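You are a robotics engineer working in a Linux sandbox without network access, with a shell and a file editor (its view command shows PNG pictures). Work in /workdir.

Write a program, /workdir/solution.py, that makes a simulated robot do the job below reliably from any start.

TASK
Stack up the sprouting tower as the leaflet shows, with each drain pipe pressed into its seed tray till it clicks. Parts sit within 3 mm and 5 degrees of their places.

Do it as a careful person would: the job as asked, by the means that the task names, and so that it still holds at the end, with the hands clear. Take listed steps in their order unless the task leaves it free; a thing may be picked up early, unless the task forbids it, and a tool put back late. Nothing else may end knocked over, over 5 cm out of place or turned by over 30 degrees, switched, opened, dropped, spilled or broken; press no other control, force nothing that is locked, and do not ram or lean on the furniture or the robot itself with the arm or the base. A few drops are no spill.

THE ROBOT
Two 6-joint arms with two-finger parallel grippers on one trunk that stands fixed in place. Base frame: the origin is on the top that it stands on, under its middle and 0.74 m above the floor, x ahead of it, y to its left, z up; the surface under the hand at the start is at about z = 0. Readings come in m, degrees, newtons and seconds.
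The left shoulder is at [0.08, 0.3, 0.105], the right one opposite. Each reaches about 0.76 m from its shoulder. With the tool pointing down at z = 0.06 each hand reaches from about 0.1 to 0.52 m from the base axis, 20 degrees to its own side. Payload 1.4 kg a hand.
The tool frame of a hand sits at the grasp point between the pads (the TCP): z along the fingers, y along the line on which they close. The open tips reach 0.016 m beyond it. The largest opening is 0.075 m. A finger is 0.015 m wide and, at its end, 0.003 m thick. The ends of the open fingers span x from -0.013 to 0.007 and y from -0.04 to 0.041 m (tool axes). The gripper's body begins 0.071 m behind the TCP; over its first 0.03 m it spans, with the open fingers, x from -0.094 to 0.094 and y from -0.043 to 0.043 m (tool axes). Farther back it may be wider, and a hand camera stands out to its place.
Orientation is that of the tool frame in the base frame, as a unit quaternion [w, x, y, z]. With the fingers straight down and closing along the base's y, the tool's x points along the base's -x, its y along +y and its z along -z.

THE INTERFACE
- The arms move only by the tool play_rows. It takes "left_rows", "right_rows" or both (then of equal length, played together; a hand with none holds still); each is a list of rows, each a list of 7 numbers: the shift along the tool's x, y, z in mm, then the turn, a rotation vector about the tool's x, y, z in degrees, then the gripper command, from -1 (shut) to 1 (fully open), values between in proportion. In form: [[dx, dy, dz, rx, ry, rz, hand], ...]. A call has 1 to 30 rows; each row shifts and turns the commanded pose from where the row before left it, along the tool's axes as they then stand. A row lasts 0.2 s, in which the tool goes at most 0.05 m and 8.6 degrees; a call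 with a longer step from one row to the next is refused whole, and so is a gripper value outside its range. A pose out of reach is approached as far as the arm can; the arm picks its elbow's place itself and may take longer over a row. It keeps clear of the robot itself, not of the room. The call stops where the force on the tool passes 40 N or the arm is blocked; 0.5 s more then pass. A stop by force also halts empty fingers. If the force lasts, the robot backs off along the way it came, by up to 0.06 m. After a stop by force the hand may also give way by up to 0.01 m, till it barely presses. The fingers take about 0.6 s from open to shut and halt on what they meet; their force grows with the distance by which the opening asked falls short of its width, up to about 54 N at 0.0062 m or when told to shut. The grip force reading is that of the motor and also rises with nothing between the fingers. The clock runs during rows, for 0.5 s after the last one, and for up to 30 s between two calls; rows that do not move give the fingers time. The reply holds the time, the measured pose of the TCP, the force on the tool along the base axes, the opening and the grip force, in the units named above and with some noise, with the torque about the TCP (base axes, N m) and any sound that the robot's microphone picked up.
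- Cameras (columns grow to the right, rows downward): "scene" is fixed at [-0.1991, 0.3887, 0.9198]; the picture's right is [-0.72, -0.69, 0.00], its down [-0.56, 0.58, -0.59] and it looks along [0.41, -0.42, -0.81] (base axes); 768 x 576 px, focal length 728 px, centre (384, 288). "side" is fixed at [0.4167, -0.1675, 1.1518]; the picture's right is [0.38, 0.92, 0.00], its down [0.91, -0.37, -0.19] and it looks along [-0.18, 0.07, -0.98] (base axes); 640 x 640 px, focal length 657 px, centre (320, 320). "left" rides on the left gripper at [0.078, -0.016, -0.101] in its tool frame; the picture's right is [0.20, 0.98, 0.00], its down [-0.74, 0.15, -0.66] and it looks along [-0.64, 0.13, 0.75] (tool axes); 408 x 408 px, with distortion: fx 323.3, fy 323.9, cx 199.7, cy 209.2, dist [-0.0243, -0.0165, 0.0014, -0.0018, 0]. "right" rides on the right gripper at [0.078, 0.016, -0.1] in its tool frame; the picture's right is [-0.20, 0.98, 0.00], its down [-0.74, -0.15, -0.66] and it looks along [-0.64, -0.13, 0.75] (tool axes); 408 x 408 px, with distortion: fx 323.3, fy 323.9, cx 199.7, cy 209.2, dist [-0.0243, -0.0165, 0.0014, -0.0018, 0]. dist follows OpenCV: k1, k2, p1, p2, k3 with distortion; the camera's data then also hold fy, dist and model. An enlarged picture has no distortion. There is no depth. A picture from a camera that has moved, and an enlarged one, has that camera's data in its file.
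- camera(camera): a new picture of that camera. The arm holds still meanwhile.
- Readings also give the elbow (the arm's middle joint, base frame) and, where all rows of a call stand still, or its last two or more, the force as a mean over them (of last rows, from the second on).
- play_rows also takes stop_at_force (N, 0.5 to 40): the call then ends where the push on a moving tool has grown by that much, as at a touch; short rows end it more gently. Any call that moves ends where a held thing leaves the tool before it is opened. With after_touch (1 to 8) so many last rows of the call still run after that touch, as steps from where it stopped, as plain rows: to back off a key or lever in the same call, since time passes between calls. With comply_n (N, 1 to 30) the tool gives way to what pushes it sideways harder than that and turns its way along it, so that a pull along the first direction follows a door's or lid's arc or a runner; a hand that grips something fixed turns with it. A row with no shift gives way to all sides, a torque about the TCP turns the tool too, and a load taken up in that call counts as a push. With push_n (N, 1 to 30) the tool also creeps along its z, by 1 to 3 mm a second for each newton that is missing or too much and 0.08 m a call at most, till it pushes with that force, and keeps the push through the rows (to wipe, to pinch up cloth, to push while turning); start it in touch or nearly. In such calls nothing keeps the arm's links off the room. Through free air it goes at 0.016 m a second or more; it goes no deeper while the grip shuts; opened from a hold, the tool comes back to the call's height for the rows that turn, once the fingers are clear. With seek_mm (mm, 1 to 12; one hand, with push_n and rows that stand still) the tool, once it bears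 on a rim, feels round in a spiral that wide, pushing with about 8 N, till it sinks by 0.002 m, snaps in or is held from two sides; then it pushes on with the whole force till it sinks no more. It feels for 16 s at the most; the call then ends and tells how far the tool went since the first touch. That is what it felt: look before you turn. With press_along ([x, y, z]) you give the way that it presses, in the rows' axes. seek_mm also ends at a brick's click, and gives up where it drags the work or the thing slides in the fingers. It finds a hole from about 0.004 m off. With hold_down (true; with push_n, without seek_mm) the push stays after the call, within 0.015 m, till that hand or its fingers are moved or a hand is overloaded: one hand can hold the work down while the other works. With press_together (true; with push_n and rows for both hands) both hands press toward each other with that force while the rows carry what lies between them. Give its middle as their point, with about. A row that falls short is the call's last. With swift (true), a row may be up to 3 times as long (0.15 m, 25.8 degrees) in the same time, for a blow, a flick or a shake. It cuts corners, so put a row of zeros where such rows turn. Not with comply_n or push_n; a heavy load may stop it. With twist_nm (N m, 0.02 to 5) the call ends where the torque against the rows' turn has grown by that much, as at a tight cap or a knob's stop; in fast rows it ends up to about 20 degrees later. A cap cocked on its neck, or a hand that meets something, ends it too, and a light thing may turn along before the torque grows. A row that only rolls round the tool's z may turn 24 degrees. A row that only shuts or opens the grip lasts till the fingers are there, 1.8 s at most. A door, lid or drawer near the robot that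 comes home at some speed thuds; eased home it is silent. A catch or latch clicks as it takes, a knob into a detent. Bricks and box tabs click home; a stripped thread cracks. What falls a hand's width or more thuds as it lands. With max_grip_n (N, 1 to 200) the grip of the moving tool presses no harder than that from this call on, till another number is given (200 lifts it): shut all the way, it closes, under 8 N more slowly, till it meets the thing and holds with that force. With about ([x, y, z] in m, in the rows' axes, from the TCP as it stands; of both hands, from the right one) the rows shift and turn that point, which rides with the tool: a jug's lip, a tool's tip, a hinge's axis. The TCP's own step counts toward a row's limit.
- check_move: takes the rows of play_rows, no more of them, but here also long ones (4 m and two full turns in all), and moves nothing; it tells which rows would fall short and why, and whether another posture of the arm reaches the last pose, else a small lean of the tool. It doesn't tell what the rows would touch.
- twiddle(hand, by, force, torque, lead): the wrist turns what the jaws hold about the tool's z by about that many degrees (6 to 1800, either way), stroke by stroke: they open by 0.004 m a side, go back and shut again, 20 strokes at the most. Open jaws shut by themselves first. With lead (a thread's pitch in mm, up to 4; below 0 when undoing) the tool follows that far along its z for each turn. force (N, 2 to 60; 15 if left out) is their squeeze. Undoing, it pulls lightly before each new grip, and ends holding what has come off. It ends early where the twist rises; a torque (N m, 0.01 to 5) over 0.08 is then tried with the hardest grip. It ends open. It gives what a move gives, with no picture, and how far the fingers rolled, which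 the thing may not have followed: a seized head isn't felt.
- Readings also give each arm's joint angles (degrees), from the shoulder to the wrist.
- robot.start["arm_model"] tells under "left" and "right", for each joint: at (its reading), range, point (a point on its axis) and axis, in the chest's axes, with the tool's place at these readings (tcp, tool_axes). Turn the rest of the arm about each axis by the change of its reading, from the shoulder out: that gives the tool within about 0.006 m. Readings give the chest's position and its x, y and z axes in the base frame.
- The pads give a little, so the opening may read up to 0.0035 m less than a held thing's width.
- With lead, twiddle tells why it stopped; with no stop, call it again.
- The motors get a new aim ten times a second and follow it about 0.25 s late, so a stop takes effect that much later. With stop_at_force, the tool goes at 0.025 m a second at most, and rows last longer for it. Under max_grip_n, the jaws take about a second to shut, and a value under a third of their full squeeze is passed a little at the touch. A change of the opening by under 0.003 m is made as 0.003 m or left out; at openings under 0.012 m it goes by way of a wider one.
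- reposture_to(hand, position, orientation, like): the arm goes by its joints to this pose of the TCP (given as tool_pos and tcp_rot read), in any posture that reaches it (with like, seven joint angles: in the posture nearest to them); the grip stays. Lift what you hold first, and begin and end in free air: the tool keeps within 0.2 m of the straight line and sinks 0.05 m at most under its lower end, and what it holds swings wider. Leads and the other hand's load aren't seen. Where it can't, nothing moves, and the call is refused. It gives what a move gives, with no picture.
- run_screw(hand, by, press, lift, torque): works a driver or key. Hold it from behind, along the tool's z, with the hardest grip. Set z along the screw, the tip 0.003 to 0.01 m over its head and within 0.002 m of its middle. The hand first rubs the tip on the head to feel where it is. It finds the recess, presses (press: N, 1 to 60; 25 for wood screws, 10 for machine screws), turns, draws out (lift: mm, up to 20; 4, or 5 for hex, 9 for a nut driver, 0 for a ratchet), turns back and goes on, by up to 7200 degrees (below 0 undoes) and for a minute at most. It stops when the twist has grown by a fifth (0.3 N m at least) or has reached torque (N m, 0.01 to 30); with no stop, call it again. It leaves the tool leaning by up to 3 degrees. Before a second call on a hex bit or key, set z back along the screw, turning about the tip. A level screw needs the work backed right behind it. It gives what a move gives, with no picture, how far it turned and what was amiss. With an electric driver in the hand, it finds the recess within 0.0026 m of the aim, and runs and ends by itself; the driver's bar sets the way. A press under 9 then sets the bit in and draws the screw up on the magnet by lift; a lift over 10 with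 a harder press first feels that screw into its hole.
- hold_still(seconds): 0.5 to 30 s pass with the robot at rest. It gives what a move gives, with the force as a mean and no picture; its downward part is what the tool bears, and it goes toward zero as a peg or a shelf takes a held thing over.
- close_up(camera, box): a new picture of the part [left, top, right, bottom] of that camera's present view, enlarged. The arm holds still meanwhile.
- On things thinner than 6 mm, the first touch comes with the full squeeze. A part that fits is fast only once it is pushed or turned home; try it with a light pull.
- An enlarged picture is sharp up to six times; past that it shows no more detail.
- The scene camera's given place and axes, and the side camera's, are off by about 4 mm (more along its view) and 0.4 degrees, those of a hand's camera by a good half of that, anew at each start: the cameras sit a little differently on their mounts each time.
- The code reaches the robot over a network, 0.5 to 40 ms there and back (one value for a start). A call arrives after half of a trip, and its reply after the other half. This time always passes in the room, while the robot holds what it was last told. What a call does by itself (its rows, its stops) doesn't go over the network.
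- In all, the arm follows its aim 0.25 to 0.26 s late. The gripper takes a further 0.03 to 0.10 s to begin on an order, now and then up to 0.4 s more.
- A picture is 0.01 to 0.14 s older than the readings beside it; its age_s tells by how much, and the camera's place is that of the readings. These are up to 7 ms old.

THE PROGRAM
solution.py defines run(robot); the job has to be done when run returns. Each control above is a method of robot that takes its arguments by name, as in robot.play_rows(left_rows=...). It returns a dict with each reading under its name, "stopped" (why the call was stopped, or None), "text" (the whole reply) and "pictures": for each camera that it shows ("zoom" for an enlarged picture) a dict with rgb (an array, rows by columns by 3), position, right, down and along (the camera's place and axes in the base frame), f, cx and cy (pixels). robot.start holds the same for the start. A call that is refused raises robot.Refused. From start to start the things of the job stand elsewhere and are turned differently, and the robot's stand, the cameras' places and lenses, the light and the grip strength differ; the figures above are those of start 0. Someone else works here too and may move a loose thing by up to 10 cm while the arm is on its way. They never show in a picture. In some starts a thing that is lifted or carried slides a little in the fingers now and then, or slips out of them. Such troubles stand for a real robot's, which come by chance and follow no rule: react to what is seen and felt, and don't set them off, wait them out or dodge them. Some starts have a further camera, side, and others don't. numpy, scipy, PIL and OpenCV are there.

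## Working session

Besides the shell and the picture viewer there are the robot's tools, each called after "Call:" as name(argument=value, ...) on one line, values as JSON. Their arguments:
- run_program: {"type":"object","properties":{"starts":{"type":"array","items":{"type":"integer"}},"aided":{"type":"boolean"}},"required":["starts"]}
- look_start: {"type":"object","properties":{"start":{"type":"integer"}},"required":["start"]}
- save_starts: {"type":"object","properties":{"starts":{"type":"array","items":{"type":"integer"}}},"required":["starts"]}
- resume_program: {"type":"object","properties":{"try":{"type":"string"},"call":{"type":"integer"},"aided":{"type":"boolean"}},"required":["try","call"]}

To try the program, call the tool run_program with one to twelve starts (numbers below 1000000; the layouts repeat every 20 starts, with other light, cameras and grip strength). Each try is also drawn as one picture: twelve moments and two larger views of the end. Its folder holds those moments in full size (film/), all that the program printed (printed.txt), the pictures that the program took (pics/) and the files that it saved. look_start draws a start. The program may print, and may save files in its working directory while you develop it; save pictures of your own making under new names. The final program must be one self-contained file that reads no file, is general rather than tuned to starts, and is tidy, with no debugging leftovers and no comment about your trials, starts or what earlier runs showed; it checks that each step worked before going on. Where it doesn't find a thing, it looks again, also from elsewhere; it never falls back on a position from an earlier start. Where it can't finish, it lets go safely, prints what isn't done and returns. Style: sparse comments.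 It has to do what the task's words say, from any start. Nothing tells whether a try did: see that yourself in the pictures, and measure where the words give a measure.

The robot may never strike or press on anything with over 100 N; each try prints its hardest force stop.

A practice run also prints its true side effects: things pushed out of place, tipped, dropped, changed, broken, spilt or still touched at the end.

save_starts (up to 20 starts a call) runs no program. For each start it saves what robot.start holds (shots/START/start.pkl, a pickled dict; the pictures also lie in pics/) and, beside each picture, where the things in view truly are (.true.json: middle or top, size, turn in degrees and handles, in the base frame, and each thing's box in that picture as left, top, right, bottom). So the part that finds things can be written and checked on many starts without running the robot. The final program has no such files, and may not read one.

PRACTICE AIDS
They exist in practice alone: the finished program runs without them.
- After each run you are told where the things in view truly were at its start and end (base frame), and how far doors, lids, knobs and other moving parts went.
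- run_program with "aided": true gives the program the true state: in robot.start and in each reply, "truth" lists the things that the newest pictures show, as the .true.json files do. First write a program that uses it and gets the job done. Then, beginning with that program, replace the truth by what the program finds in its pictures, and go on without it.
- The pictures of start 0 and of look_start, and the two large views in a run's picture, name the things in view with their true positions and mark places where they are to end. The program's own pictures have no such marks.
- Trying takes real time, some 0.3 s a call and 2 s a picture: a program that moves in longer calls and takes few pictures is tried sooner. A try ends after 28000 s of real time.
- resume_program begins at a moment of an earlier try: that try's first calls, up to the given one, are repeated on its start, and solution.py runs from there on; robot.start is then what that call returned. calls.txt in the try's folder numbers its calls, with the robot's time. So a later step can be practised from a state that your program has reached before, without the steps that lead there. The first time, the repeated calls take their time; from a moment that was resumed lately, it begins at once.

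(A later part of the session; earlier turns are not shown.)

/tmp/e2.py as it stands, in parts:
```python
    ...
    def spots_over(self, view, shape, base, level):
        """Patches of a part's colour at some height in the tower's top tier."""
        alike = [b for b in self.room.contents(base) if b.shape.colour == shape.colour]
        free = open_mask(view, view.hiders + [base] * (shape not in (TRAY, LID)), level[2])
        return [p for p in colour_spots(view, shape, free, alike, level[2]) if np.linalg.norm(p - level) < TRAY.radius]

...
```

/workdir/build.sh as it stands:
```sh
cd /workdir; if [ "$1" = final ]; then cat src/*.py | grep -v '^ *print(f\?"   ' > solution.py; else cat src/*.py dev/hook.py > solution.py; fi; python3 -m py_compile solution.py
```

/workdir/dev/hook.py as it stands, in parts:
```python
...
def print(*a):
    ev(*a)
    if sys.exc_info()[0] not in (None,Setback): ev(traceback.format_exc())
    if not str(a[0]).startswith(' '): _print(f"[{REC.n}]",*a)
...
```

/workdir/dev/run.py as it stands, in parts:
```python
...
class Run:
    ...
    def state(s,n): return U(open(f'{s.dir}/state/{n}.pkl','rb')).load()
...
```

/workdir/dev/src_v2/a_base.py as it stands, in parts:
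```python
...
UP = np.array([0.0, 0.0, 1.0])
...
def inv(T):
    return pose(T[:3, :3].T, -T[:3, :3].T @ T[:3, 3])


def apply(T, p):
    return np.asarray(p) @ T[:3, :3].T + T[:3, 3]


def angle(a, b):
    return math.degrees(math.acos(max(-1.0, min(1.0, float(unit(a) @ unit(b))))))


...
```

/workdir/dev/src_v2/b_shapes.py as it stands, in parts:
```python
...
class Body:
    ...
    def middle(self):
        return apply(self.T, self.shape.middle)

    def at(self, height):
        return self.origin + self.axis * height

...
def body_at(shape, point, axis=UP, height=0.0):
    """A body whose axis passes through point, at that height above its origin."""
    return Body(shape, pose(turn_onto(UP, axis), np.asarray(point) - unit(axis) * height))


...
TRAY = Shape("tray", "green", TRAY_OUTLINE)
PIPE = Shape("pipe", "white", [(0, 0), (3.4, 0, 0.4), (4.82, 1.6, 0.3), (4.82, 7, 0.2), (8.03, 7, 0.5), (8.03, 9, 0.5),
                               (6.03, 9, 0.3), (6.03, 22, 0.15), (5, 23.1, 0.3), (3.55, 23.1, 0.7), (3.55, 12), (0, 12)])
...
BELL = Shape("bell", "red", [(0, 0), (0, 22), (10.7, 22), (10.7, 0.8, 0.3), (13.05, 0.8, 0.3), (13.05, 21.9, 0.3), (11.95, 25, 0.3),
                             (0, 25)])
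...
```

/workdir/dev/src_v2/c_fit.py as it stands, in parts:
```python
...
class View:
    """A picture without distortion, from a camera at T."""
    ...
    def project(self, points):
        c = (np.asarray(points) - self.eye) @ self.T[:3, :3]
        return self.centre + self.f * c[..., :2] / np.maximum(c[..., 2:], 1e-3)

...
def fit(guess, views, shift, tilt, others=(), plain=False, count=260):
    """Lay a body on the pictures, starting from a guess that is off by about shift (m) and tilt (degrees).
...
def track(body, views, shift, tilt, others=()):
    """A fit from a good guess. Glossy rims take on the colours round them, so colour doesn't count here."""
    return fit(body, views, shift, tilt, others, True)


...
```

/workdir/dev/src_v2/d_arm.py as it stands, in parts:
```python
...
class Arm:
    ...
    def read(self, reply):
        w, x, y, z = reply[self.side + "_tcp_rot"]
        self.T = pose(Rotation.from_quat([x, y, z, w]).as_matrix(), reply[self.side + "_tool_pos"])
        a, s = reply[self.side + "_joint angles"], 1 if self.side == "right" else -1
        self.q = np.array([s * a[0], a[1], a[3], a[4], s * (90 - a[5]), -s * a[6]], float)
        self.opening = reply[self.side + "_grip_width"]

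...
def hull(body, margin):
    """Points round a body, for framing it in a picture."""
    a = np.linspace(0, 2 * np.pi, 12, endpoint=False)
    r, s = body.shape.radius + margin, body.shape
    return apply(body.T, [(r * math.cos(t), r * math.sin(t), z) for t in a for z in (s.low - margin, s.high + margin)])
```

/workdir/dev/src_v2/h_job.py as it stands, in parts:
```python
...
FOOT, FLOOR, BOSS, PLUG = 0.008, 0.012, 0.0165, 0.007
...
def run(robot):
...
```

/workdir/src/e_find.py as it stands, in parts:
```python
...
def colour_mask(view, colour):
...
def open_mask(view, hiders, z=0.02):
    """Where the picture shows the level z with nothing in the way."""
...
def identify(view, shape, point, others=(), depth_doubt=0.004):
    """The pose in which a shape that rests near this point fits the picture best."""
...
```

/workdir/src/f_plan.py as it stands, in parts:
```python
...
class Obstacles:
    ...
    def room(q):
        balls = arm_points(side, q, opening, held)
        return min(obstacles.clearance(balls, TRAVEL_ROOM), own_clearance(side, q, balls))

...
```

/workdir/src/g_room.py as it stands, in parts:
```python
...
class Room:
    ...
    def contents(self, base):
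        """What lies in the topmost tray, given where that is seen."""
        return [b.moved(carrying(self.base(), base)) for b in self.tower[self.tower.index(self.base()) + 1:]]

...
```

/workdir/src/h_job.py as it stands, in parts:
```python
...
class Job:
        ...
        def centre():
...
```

```bash
cd /workdir && sh build.sh >/dev/null 2>&1; cat dev/load.py; cat > dev/stray2.py <<'EOF'
exec(open('/workdir/dev/run.py').read())
def crop(v,box,size=408):
    x0,y0,x1,y1=box;s=size/(x1-x0)
    rgb=cv2.warpAffine(v.rgb,np.array([[s,0,-x0*s+0.5*s-0.5],[0,s,-y0*s+0.5*s-0.5]]),(size,size),flags=cv2.INTER_CUBIC,borderMode=cv2.BORDER_REPLICATE)
    return View(dict(rgb=rgb,f=v.f*s,cx=(v.centre[0]-x0)*s,cy=(v.centre[1]-y0)*s),v.T,v.hiders)
rows=[]
for name,n,shape,truth in (('033_start12',160,PIPE,(-8,-44)),('033_start35',212,PIPE,(-21,23)),('033_start43',182,PIPE,(23,20)),('033_start56',143,PIPE,0),('033_start67',328,BELL,(-31,7)),('033_start67',345,BELL,(-31,7))):
    r=Run(name);st=max(k for k in (int(os.path.basename(f)[:-4]) for f in glob.glob(r.dir+'/state/*.pkl')) if k<n)
    job=r.state(st);arm=job.right;v=r.view(n);raw=v.rgb.copy();v.rgb*=np.float32(arm.camera.gains)
    base=[f['out'] for f in r.fits if f['caller']=='refind' and f['n']==[n]][0]
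    def look(points,hiders=()):
        uv=v.project(points);h=(uv.max(0)-uv.min(0)).max()/2;m=(uv.max(0)+uv.min(0))/2
        return crop(v,[*(m-h),*(m+h)])
    arm.look=look
    view=look(hull(base,-0.003));contents=job.room.contents(base)
    print(name,st,[b.shape.name for b in job.room.tower],base.shape.name,np.round(base.origin,3),arm.camera.gains,v.rgb.dtype,v.rgb.shape)
    floor = base.at(FLOOR + MESH_FLOOR * (len(contents) > 1) if base.shape is TRAY else BASIN_FLOOR)
    level=floor+base.axis*shape.middle[2]
    sp=job.spots_over(view,shape,base,level)
    print('   ',[np.round(apply(inv(base.T),p)*1e3) for p in sp],truth)
    free=open_mask(view,view.hiders+[base],level[2])
    m=colour_mask(view,shape.colour)
    rows.append(np.vstack([np.clip(view.rgb[:,:,::-1],0,255).astype(np.uint8),np.dstack([m*255]*3).astype(np.uint8),np.dstack([free*255]*3).astype(np.uint8)]))
cv2.imwrite('/tmp/m.png',cv2.resize(np.hstack(rows),None,fx=0.7,fy=0.7))
EOF
python3 dev/stray2.py
```

```text
import glob
for _f in sorted(glob.glob('/workdir/src/[a-y]_*.py'))+['/workdir/dev/rec.py','/workdir/dev/draw.py','/workdir/dev/plot.py']: exec(compile(open(_f).read(),_f,'exec'))
033_start12 146 ['basin', 'tray'] tray [ 0.3   -0.127  0.039] [0.977 1.    1.027] float32 (408, 408, 3)
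    [array([-11., -42.,  25.]), array([-32.,  -8.,  24.])] (-8, -44)
033_start35 195 ['basin', 'tray'] tray [ 0.358 -0.11   0.041] [0.983 1.    0.991] float32 (408, 408, 3)
    [array([-19.,  26.,  23.])] (-21, 23)
033_start43 171 ['basin', 'tray'] tray [ 0.277 -0.117  0.037] [0.993 1.    0.97 ] float32 (408, 408, 3)
    [array([16., 19., 24.])] (23, 20)
033_start56 132 ['basin', 'tray'] tray [ 0.321 -0.106  0.039] [1.013 1.    1.022] float32 (408, 408, 3)
    [array([28., -2., 23.])] 0
033_start67 316 ['basin', 'tray', 'pipe', 'mesh'] tray [ 0.342 -0.119  0.038] [0.933 1.    1.028] float32 (408, 408, 3)
    [array([-30.,  12.,  29.])] (-31, 7)
033_start67 316 ['basin', 'tray', 'pipe', 'mesh'] tray [ 0.342 -0.119  0.037] [0.933 1.    1.028] float32 (408, 408, 3)
    [array([-28.,  12.,  29.])] (-31, 7)
```

```bash
cd /workdir && cat >> dev/stray2.py <<'EOF'
EOF
python3 - <<'EOF'
s=open('/workdir/dev/stray2.py').read()
s=s.replace("    free=open_mask","""    spot=sp[0];expected=body_at(shape, spot, base.axis, shape.middle[2]);others=[base]+contents;large=[b for b in others if not b.shape.small]
    close=look(hull(body_at(shape, spot, UP, shape.middle[2]), 0.011))
    guesses = [fit(expected, [close], 0.005, 6, around) for around in (large, others)]
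    guesses.append(identify(close, shape, spot, large, 0.006))
    for g in guesses:
        t=track(g,[close],0.001,2,large)
        print('      ',round(g.score,2),round(g.seen),round(t.score,2),round(t.seen),np.round(apply(inv(base.T),t.middle)*1e3),round(angle(t.axis,base.axis)))
    view=close
    free=open_mask""")
open('/workdir/dev/stray2.py','w').write(s)
EOF
python3 dev/stray2.py; sed -n 1,293p src/c_fit.py
```

```text
033_start12 146 ['basin', 'tray'] tray [ 0.3   -0.127  0.039] [0.977 1.    1.027] float32 (408, 408, 3)
    [array([-11., -42.,  25.]), array([-32.,  -8.,  24.])] (-8, -44)
       0.17 239 0.22 238 [-10. -39.  29.] 5
       0.17 239 0.22 238 [-10. -39.  29.] 5
       0.52 197 0.56 197 [-10. -43.  21.] 99
033_start35 195 ['basin', 'tray'] tray [ 0.358 -0.11   0.041] [0.983 1.    0.991] float32 (408, 408, 3)
    [array([-19.,  26.,  23.])] (-21, 23)
       0.41 226 0.41 226 [-20.  24.  26.] 1
       0.41 226 0.41 226 [-20.  24.  26.] 1
       0.4 226 0.41 226 [-20.  24.  26.] 1
033_start43 171 ['basin', 'tray'] tray [ 0.277 -0.117  0.037] [0.993 1.    0.97 ] float32 (408, 408, 3)
    [array([16., 19., 24.])] (23, 20)
       0.48 226 0.5 226 [18. 19. 24.] 1
       0.48 226 0.5 226 [18. 19. 24.] 1
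       0.48 226 0.49 226 [18. 19. 24.] 1
033_start56 132 ['basin', 'tray'] tray [ 0.321 -0.106  0.039] [1.013 1.    1.022] float32 (408, 408, 3)
    [array([28., -2., 23.])] 0
       0.3 227 0.32 226 [30. -2. 25.] 1
       0.3 227 0.32 226 [30. -2. 25.] 1
       0.31 226 0.32 226 [29. -2. 26.] 1
033_start67 316 ['basin', 'tray', 'pipe', 'mesh'] tray [ 0.342 -0.119  0.038] [0.933 1.    1.028] float32 (408, 408, 3)
    [array([-30.,  12.,  29.])] (-31, 7)
       0.25 181 0.47 176 [-31.  10.  27.] 3
       0.25 181 0.47 176 [-31.  10.  27.] 3
       0.33 165 0.43 165 [-30.  12.  21.] 7
033_start67 316 ['basin', 'tray', 'pipe', 'mesh'] tray [ 0.342 -0.119  0.037] [0.933 1.    1.028] float32 (408, 408, 3)
    [array([-28.,  12.,  29.])] (-31, 7)
       0.31 145 0.46 145 [-29.  11.  23.] 9
       0.31 145 0.46 145 [-29.  11.  23.] 9
       0.35 156 0.5 158 [-28.  14.  21.] 8


# ---------------------------------------------------------------- fitting shapes to pictures

WOOD = np.array([1.28, 1.0, 0.685])


def ramp(x, low, high):
    return np.clip((x - low) / (high - low), 0.0, 1.0)


def colour_match(rgb, colour):
    r, g, b = rgb[..., 0], rgb[..., 1], rgb[..., 2]
    top = np.maximum(np.maximum(r, g), b) + 6.0
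    if colour == "red":
        return ramp((r - np.maximum(g, b)) / top, 0.33, 0.5)
    if colour == "white":
        return ramp((top - 6.0 - np.minimum(np.minimum(r, g), b)) / top, 0.38, 0.26)
    return ramp((g - np.maximum(r, b)) / top, 0.06, 0.16)


def white_balance(rgb):
    """The gains that give the table's wood, the warmest large patch in a picture, its usual colour."""
    rgb = cv2.blur(np.float32(rgb), (5, 5)) + 1
    rgb = rgb[rgb[..., 1] > min(40, np.median(rgb[..., 1]))]
    warmth = np.log(rgb[:, 0] / rgb[:, 2])
    cool, warm = np.percentile(warmth, [25, 95])
    wood = rgb[warmth >= (cool + warm) / 2]
    return WOOD / np.median(wood / wood[:, 1:2], 0) if warm - cool > 0.35 else np.ones(3)


class View:
    """A picture without distortion, from a camera at T."""

    def __init__(self, picture, T, hiders=()):
        self.rgb = np.ascontiguousarray(picture["rgb"], np.float32)
        self.T, self.eye, self.hiders = T, T[:3, 3], list(hiders)
        self.f, self.centre = float(picture["f"]), np.array([picture["cx"], picture["cy"]], float)
        self.size = np.array(self.rgb.shape[1::-1], float)

    def project(self, points):
        c = (np.asarray(points) - self.eye) @ self.T[:3, :3]
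        return self.centre + self.f * c[..., :2] / np.maximum(c[..., 2:], 1e-3)

    def depth(self, points):
        return (np.asarray(points) - self.eye) @ self.T[:3, 2]

    def ray(self, uv):
        xy = (np.asarray(uv, float) - self.centre) / self.f
        return np.concatenate([xy, np.ones_like(xy[..., :1])], -1) @ self.T[:3, :3].T

    def on_level(self, uv, z):
        d = self.ray(uv)
        return self.eye + d * (z - self.eye[2]) / np.minimum(d[..., 2:], -1e-3)

    def inside(self, uv, border=0.0):
        return np.all((uv > border) & (uv < self.size - border), -1)

    def sample(self, uv, image=None):
        uv = np.asarray(uv, np.float32) - 0.5
        return cv2.remap(self.rgb if image is None else image, uv[..., 0], uv[..., 1], cv2.INTER_LINEAR,
                         borderMode=cv2.BORDER_REPLICATE)


class Edges:
    """A body's visible edges in some views, and the picture edges that lie across each of them."""

    def __init__(self, body, views, others, reach, count, plain=False):
        others = others(body) if callable(others) else others
        self.join([self.gather(body, v, others, reach, count, plain) for v in views])

    def join(self, rows):
        rows = [r for r in rows if r is not None]
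        self.n = 0
        if rows:
            self.uv, self.normal, self.J, self.weight, self.outer, self.at, self.strength = map(np.concatenate, zip(*rows))
            self.n = len(self.uv)

    @staticmethod
    def gather(body, view, others, reach, count, plain):
        shape, R = body.shape, body.T[:3, :3]
        depth = view.depth(body.middle)
        if depth < 0.02:
            return None
        span = min(shape.extent, 0.6 * view.size.max() * depth / view.f)
        step = max(span * 16 / count, 2.5 * depth / view.f)
        P, _, out, weight, outer = shape.contours(apply(inv(body.T), view.eye), step)
        P, out = apply(body.T, P), out @ R.T
        uv = view.project(P)
        keep = view.inside(uv, 4) & (view.depth(P) > 0.02)
        for other in list(others) + view.hiders:
            if keep.any():
                hit = other.first_hit(view.eye, P[keep] + out[keep] * 2e-4)
                if isinstance(other, Body) and other.shape.colour[-5:] == shape.colour[-5:]:
                    outer[keep] &= np.isinf(hit)
                keep[keep] = hit > 0.997
        if keep.sum() < 3:
            return None
        P, out, uv, weight, outer = P[keep], out[keep], uv[keep], weight[keep], outer[keep]
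        normal = out @ view.T[:3, :2]
        size = np.linalg.norm(normal, axis=1)[:, None]
        normal /= size
        move = out * view.f / (view.depth(P)[:, None] * size)
        J = np.c_[move, np.cross(P - body.middle, move) @ R[:, :2]]

        offsets = np.arange(-reach - 4, reach + 5)
        line = uv[:, None] + normal[:, None] * offsets[None, :, None]
        along = normal[:, None, ::-1] * [1.3, -1.3]
        strip = (view.sample(line) + view.sample(line + along) + view.sample(line - along)) / 3
        ahead, behind = 0.6 * strip[:, 4:-2] + 0.4 * strip[:, 5:-1], 0.6 * strip[:, 2:-4] + 0.4 * strip[:, 1:-5]
        rise = np.linalg.norm(ahead - behind, axis=2)
        level = (ahead + behind).mean(2) / 2 + 40.0
        left, mid, right = rise[:, :-2], rise[:, 1:-1], rise[:, 2:]
        peak = (mid > left) & (mid >= right) & view.inside(line[:, 4:-4], 2)
        at = offsets[4:-4] + np.clip(0.5 * (left - right) / np.minimum(left - 2 * mid + right, -1e-6), -0.5, 0.5)
        contrast = (mid / level[:, 1:-1]) ** 2
        strength = peak * contrast / (contrast + 0.09 ** 2)
        if not plain:
            inner, beyond = (strip[:, 1:-7] + strip[:, 2:-6]) / 2, (strip[:, 7:-1] + strip[:, 8:]) / 2
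            own, there = colour_match(inner, shape.colour), colour_match(beyond, shape.colour)
            if shape.colour == "white":
                there = there * ramp(beyond.mean(2) / (inner.mean(2) + 1), 0.7, 0.95)
            strength *= (0.15 + 0.85 * own) * np.where(outer[:, None], 1 - 0.6 * there, 0.3 + 0.7 * colour_match(beyond, shape.colour))
        best = np.argsort(-strength, 1)[:, :min(10, 2 + reach // 3)]
        return uv, normal, J, weight, outer, np.take_along_axis(at, best, 1), np.take_along_axis(strength, best, 1)

    def search(self, root, offset, reach, rng):
        """The shifts that fit best, by annealed sampling; root is a square root of the prior's covariance."""
        grid = np.arange(-reach - 1, reach + 1.1, 0.5)
        A = self.J @ root
        spread, V = np.linalg.eigh(A.T @ A / self.n)
        spread = np.sqrt(np.maximum(spread, 1e-12))
        centre = np.linalg.solve(root, -offset)
        seeds, blur = np.zeros((1, len(root))), reach / 2.2
        while blur > 0.7:
            tries = np.repeat(seeds, 1200 // len(seeds), 0)
            tries = np.vstack([seeds, tries + (rng.standard_normal(tries.shape) * np.minimum(1.0, 0.8 * blur / spread)) @ V.T])
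            blur /= 1.7
            table = (self.strength[:, :, None] * np.exp(-0.5 * ((grid - self.at[:, :, None]) / max(blur, 0.8)) ** 2)).max(1)
            table = (table * self.weight[:, None]).astype(np.float32)
            index = np.clip(((tries @ A.T - grid[0]) * 2 + 0.5).astype(np.int32), 0, len(grid) - 1)
            score = table.ravel()[index + np.arange(self.n) * len(grid)].sum(1) / self.weight.sum()
            score -= 0.004 * ((tries - centre) ** 2).sum(1)
            seeds = tries[np.argsort(-score)[:24]]
        chosen = [seeds[0]]
        for s in seeds:
            if len(chosen) < 4 and all(np.abs(A @ (s - c)).mean() > 1.0 for c in chosen):
                chosen.append(s)
        return [root @ s for s in chosen]

    def polish(self, x, information, offset):
        for blur in (1.6, 1.2, 1.0, 0.8, 0.8, 0.8):
            gap = self.at - (self.J @ x)[:, None]
            like = self.strength * np.exp(-0.5 * (gap / blur) ** 2)
            k = like.argmax(1)[:, None]
            gap, like = np.take_along_axis(gap, k, 1)[:, 0], np.take_along_axis(like, k, 1)[:, 0]
            w = like * self.weight / 1.5 ** 2
            H = self.J.T @ (self.J * w[:, None]) + information
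            x = x + np.linalg.solve(H, self.J.T @ (w * gap) - information @ (x + offset))
        return (like * self.weight).sum() / self.weight.sum(), x, H


def nudged(body, x):
    R = Rotation.from_rotvec(body.T[:3, :2] @ x[3:]).as_matrix() @ body.T[:3, :3]
    return Body(body.shape, pose(R, body.middle + x[:3] - R @ body.shape.middle))


def fit(guess, views, shift, tilt, others=(), plain=False, count=260):
    """Lay a body on the pictures, starting from a guess that is off by about shift (m) and tilt (degrees).

    Either may be a matrix whose columns are the errors to expect. A plain fit goes by edges of any colour.
    The others may hide the body; a function gives them if they move with it.
    The result carries score (the share of its edges that were found), seen (their number) and doubt (m).
    """
    rng, prior = np.random.default_rng(0), np.zeros((5, 5))
    shift, tilt = np.dot(np.eye(3), shift), np.radians(np.dot(guess.T[:3, :2].T, tilt))
    prior[:3, :3], prior[3:, 3:] = shift @ shift.T, tilt @ tilt.T
    information, root = np.linalg.inv(prior), np.linalg.cholesky(prior)
    scale = max(v.f / max(v.depth(guess.middle), 0.05) for v in views)
    error = np.linalg.norm(shift, 2) + 0.6 * guess.shape.extent * np.linalg.norm(tilt, 2)
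    reach = int(np.clip(2.2 * error * scale, 5, 60))
    body, offset = Body(guess.shape, guess.T), np.zeros(5)
    body.score, body.seen, body.support, body.doubt = 0.0, 0, 0.0, 1.0
    for reach in (reach, max(5, reach // 3), 4, 3):
        edges = Edges(body, views, others, reach, count, plain)
        if edges.n < 12:
            body.score = 0.0
            break
        starts = edges.search(root, offset, reach, rng) if reach > 4 else [np.zeros(5)]
        results = [edges.polish(x, information, offset) for x in starts]
        score, x, H = max(results, key=lambda r: r[0] - 0.004 * (r[1] + offset) @ information @ (r[1] + offset))
        body, offset = nudged(body, x), offset + x
        body.score, body.seen, body.support = score, edges.n, (score - 0.3) * edges.weight.sum()
        body.covariance = np.linalg.inv(H)
        body.doubt = math.sqrt(np.linalg.eigvalsh(body.covariance[:3, :3])[-1])
    return body


class StackEdges(Edges):
    """The edges of several bodies; each has a matrix that gives its share of a common motion."""

    def __init__(self, bodies, shares, views, others, reach):
        rows = [(self.gather(b, v, [o for o in bodies + others if o is not b], reach, 220, True), share)
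                for b, share in zip(bodies, shares) for v in views]
        self.join([(*r[:2], r[2] @ share, *r[3:]) for r, share in rows if r is not None])


def fit_stack(bodies, views, others):
    """Fit bodies that stand on one another, the topmost first: they keep their heights, and each has a little play.

    Gives the bodies and the support for them.
    """
    R, shares = bodies[0].T[:3, :2], []
    for k, body in enumerate(bodies):
        share = np.eye(5, 3 + 2 * len(bodies))
        share[:3, 3:5] = np.cross(R.T, body.middle - bodies[0].middle).T
        share[:3, 5:5 + 2 * k] = np.tile(R, k)
        shares.append(share)
    root = np.diag([0.002] * 3 + [math.radians(1)] * 2 + [0.0008] * (2 * len(bodies) - 2))
    information, offset, rng = np.linalg.inv(root @ root), np.zeros(len(root)), np.random.default_rng(0)
    for reach in (9, 4, 3):
        edges = StackEdges(bodies, shares, views, others(bodies[0]), reach)
        if edges.n < 12:
            return bodies, 0.0
        starts = edges.search(root, offset, reach, rng) if reach > 4 else [0 * offset]
        score, x, _ = max((edges.polish(x, information, offset) for x in starts), key=lambda r: r[0])
        bodies, offset = [nudged(b, share @ x) for b, share in zip(bodies, shares)], offset + x
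    return bodies, (score - 0.3) * edges.weight.sum()


def track(body, views, shift, tilt, others=()):
    """A fit from a good guess. Glossy rims take on the colours round them, so colour doesn't count here."""
    return fit(body, views, shift, tilt, others, True)


def likeliest(fits):
    return max(fits, key=lambda b: b.support)


def ranged(body, view, shares, shift, tilt, others=()):
    """The likeliest of the fits that start from several distances, each farther by a share of the guessed one."""
    return likeliest(track(body.moved(translation(d)), [view], shift, tilt, others) for d in np.outer(shares, body.middle - view.eye))


def slide(view, bodies, others=()):
    """The turn of the camera, of up to 8 degrees, that lays the bodies' outlines on the borders of their colours."""
    scale, score = view.f / view.depth(bodies[0].middle), 0.0
    turns = np.dstack(np.meshgrid(*[np.linspace(-0.14, 0.14, 41)] * 2)).reshape(-1, 2)
    for body in bodies:
        edges = Edges(body, [view], [b for b in [*bodies, *others] if b is not body], 3, 260)
        if edges.n and edges.outer.any():
            mask = cv2.GaussianBlur(colour_match(view.rgb, body.shape.colour), (0, 0), 0.003 * scale)
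            uv, step = edges.uv[edges.outer] + view.f * turns[:, None], 0.004 * scale * edges.normal[edges.outer]
            score += (view.sample(uv - step, mask) - view.sample(uv + step, mask)).sum(1)
    u, v = turns[np.argmax(score * np.exp(-0.5 * (turns ** 2).sum(1) / 0.16 ** 2))]
    at = view.project(bodies[0].middle)
    R = turn_onto(view.ray(at), view.ray(at + view.f * np.array([u, v])))
    return pose(R, view.eye - R @ view.eye)


def refind(body, view, others=(), bulk=None):
    """A fit from a rough guess, first by the colour of the bulk that the body is part of.

    An inner rim may pass for the outer one, so other distances are tried too.
    """
    rough = [fit(Body(bulk or body.shape, body.T), [view], leeway(0.005, view.T[:3, :2] * s), 4, others) for s in (0.004, 0.012)]
    seen = Body(body.shape, likeliest(fit(b, [view], 0.003, 2, others) for b in rough).T)
    return ranged(seen, view, (0, -0.013, 0.013, -0.026, 0.026, -0.05), 0.0015, 2, others)


def scan(view, body, span, count=6):
    """Fits of a body that may be off by `span` across the line of sight, from where the edges run most like its own."""
    image = cv2.GaussianBlur(view.rgb, (0, 0), 1.2)
    gx, gy = (cv2.Sobel(image, cv2.CV_32F, *d, scale=0.5) for d in ((1, 0), (0, 1)))
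    field = np.dstack([(gx * gx - gy * gy).sum(2), (2 * gx * gy).sum(2)])
    field /= ((gx * gx + gy * gy).sum(2) + (0.1 * (image.mean(2) + 40)) ** 2)[..., None]
    ray, found = body.middle - view.eye, []
    field = cv2.GaussianBlur(field, (0, 0), 0.0005 * view.f / view.depth(body.middle))
    shifts = np.dstack(np.meshgrid(*[np.linspace(-span / 3, span / 3, 29)] * 2)).reshape(-1, 2)
    for x, y, farther in itertools.product((-1, 0, 1), (-1, 0, 1), (-0.1, 0, 0.1)):
        guess = body.moved(translation(view.T[:3, :2] @ [x, y] * span * 2 / 3 + ray * farther))
        edges = Edges(guess, [view], (), 3, 160, True)
        if edges.n > 20:
            nx, ny = edges.normal.T
            seen = view.sample(edges.uv + shifts[:, None] * view.f / view.depth(guess.middle), field)
            score = (seen * np.c_[nx * nx - ny * ny, 2 * nx * ny]).sum(2) @ edges.weight / math.sqrt(edges.weight.sum())
            found += [(score[k], guess.moved(translation(view.T[:3, :2] @ shifts[k]))) for k in np.argsort(-score)[:40]]
    chosen = []
    for _, guess in sorted(found, key=lambda f: -f[0]):
        if len(chosen) < count and all(angle(guess.middle - view.eye, c.middle - view.eye) > 1.2 for c in chosen):
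            chosen.append(guess)
    fits = [track(track(guess, [view], leeway(0.001, unit(ray) * 0.006), 5), [view], 0.001, 2) for guess in chosen]
    return sorted(fits, key=lambda b: -b.support)
```

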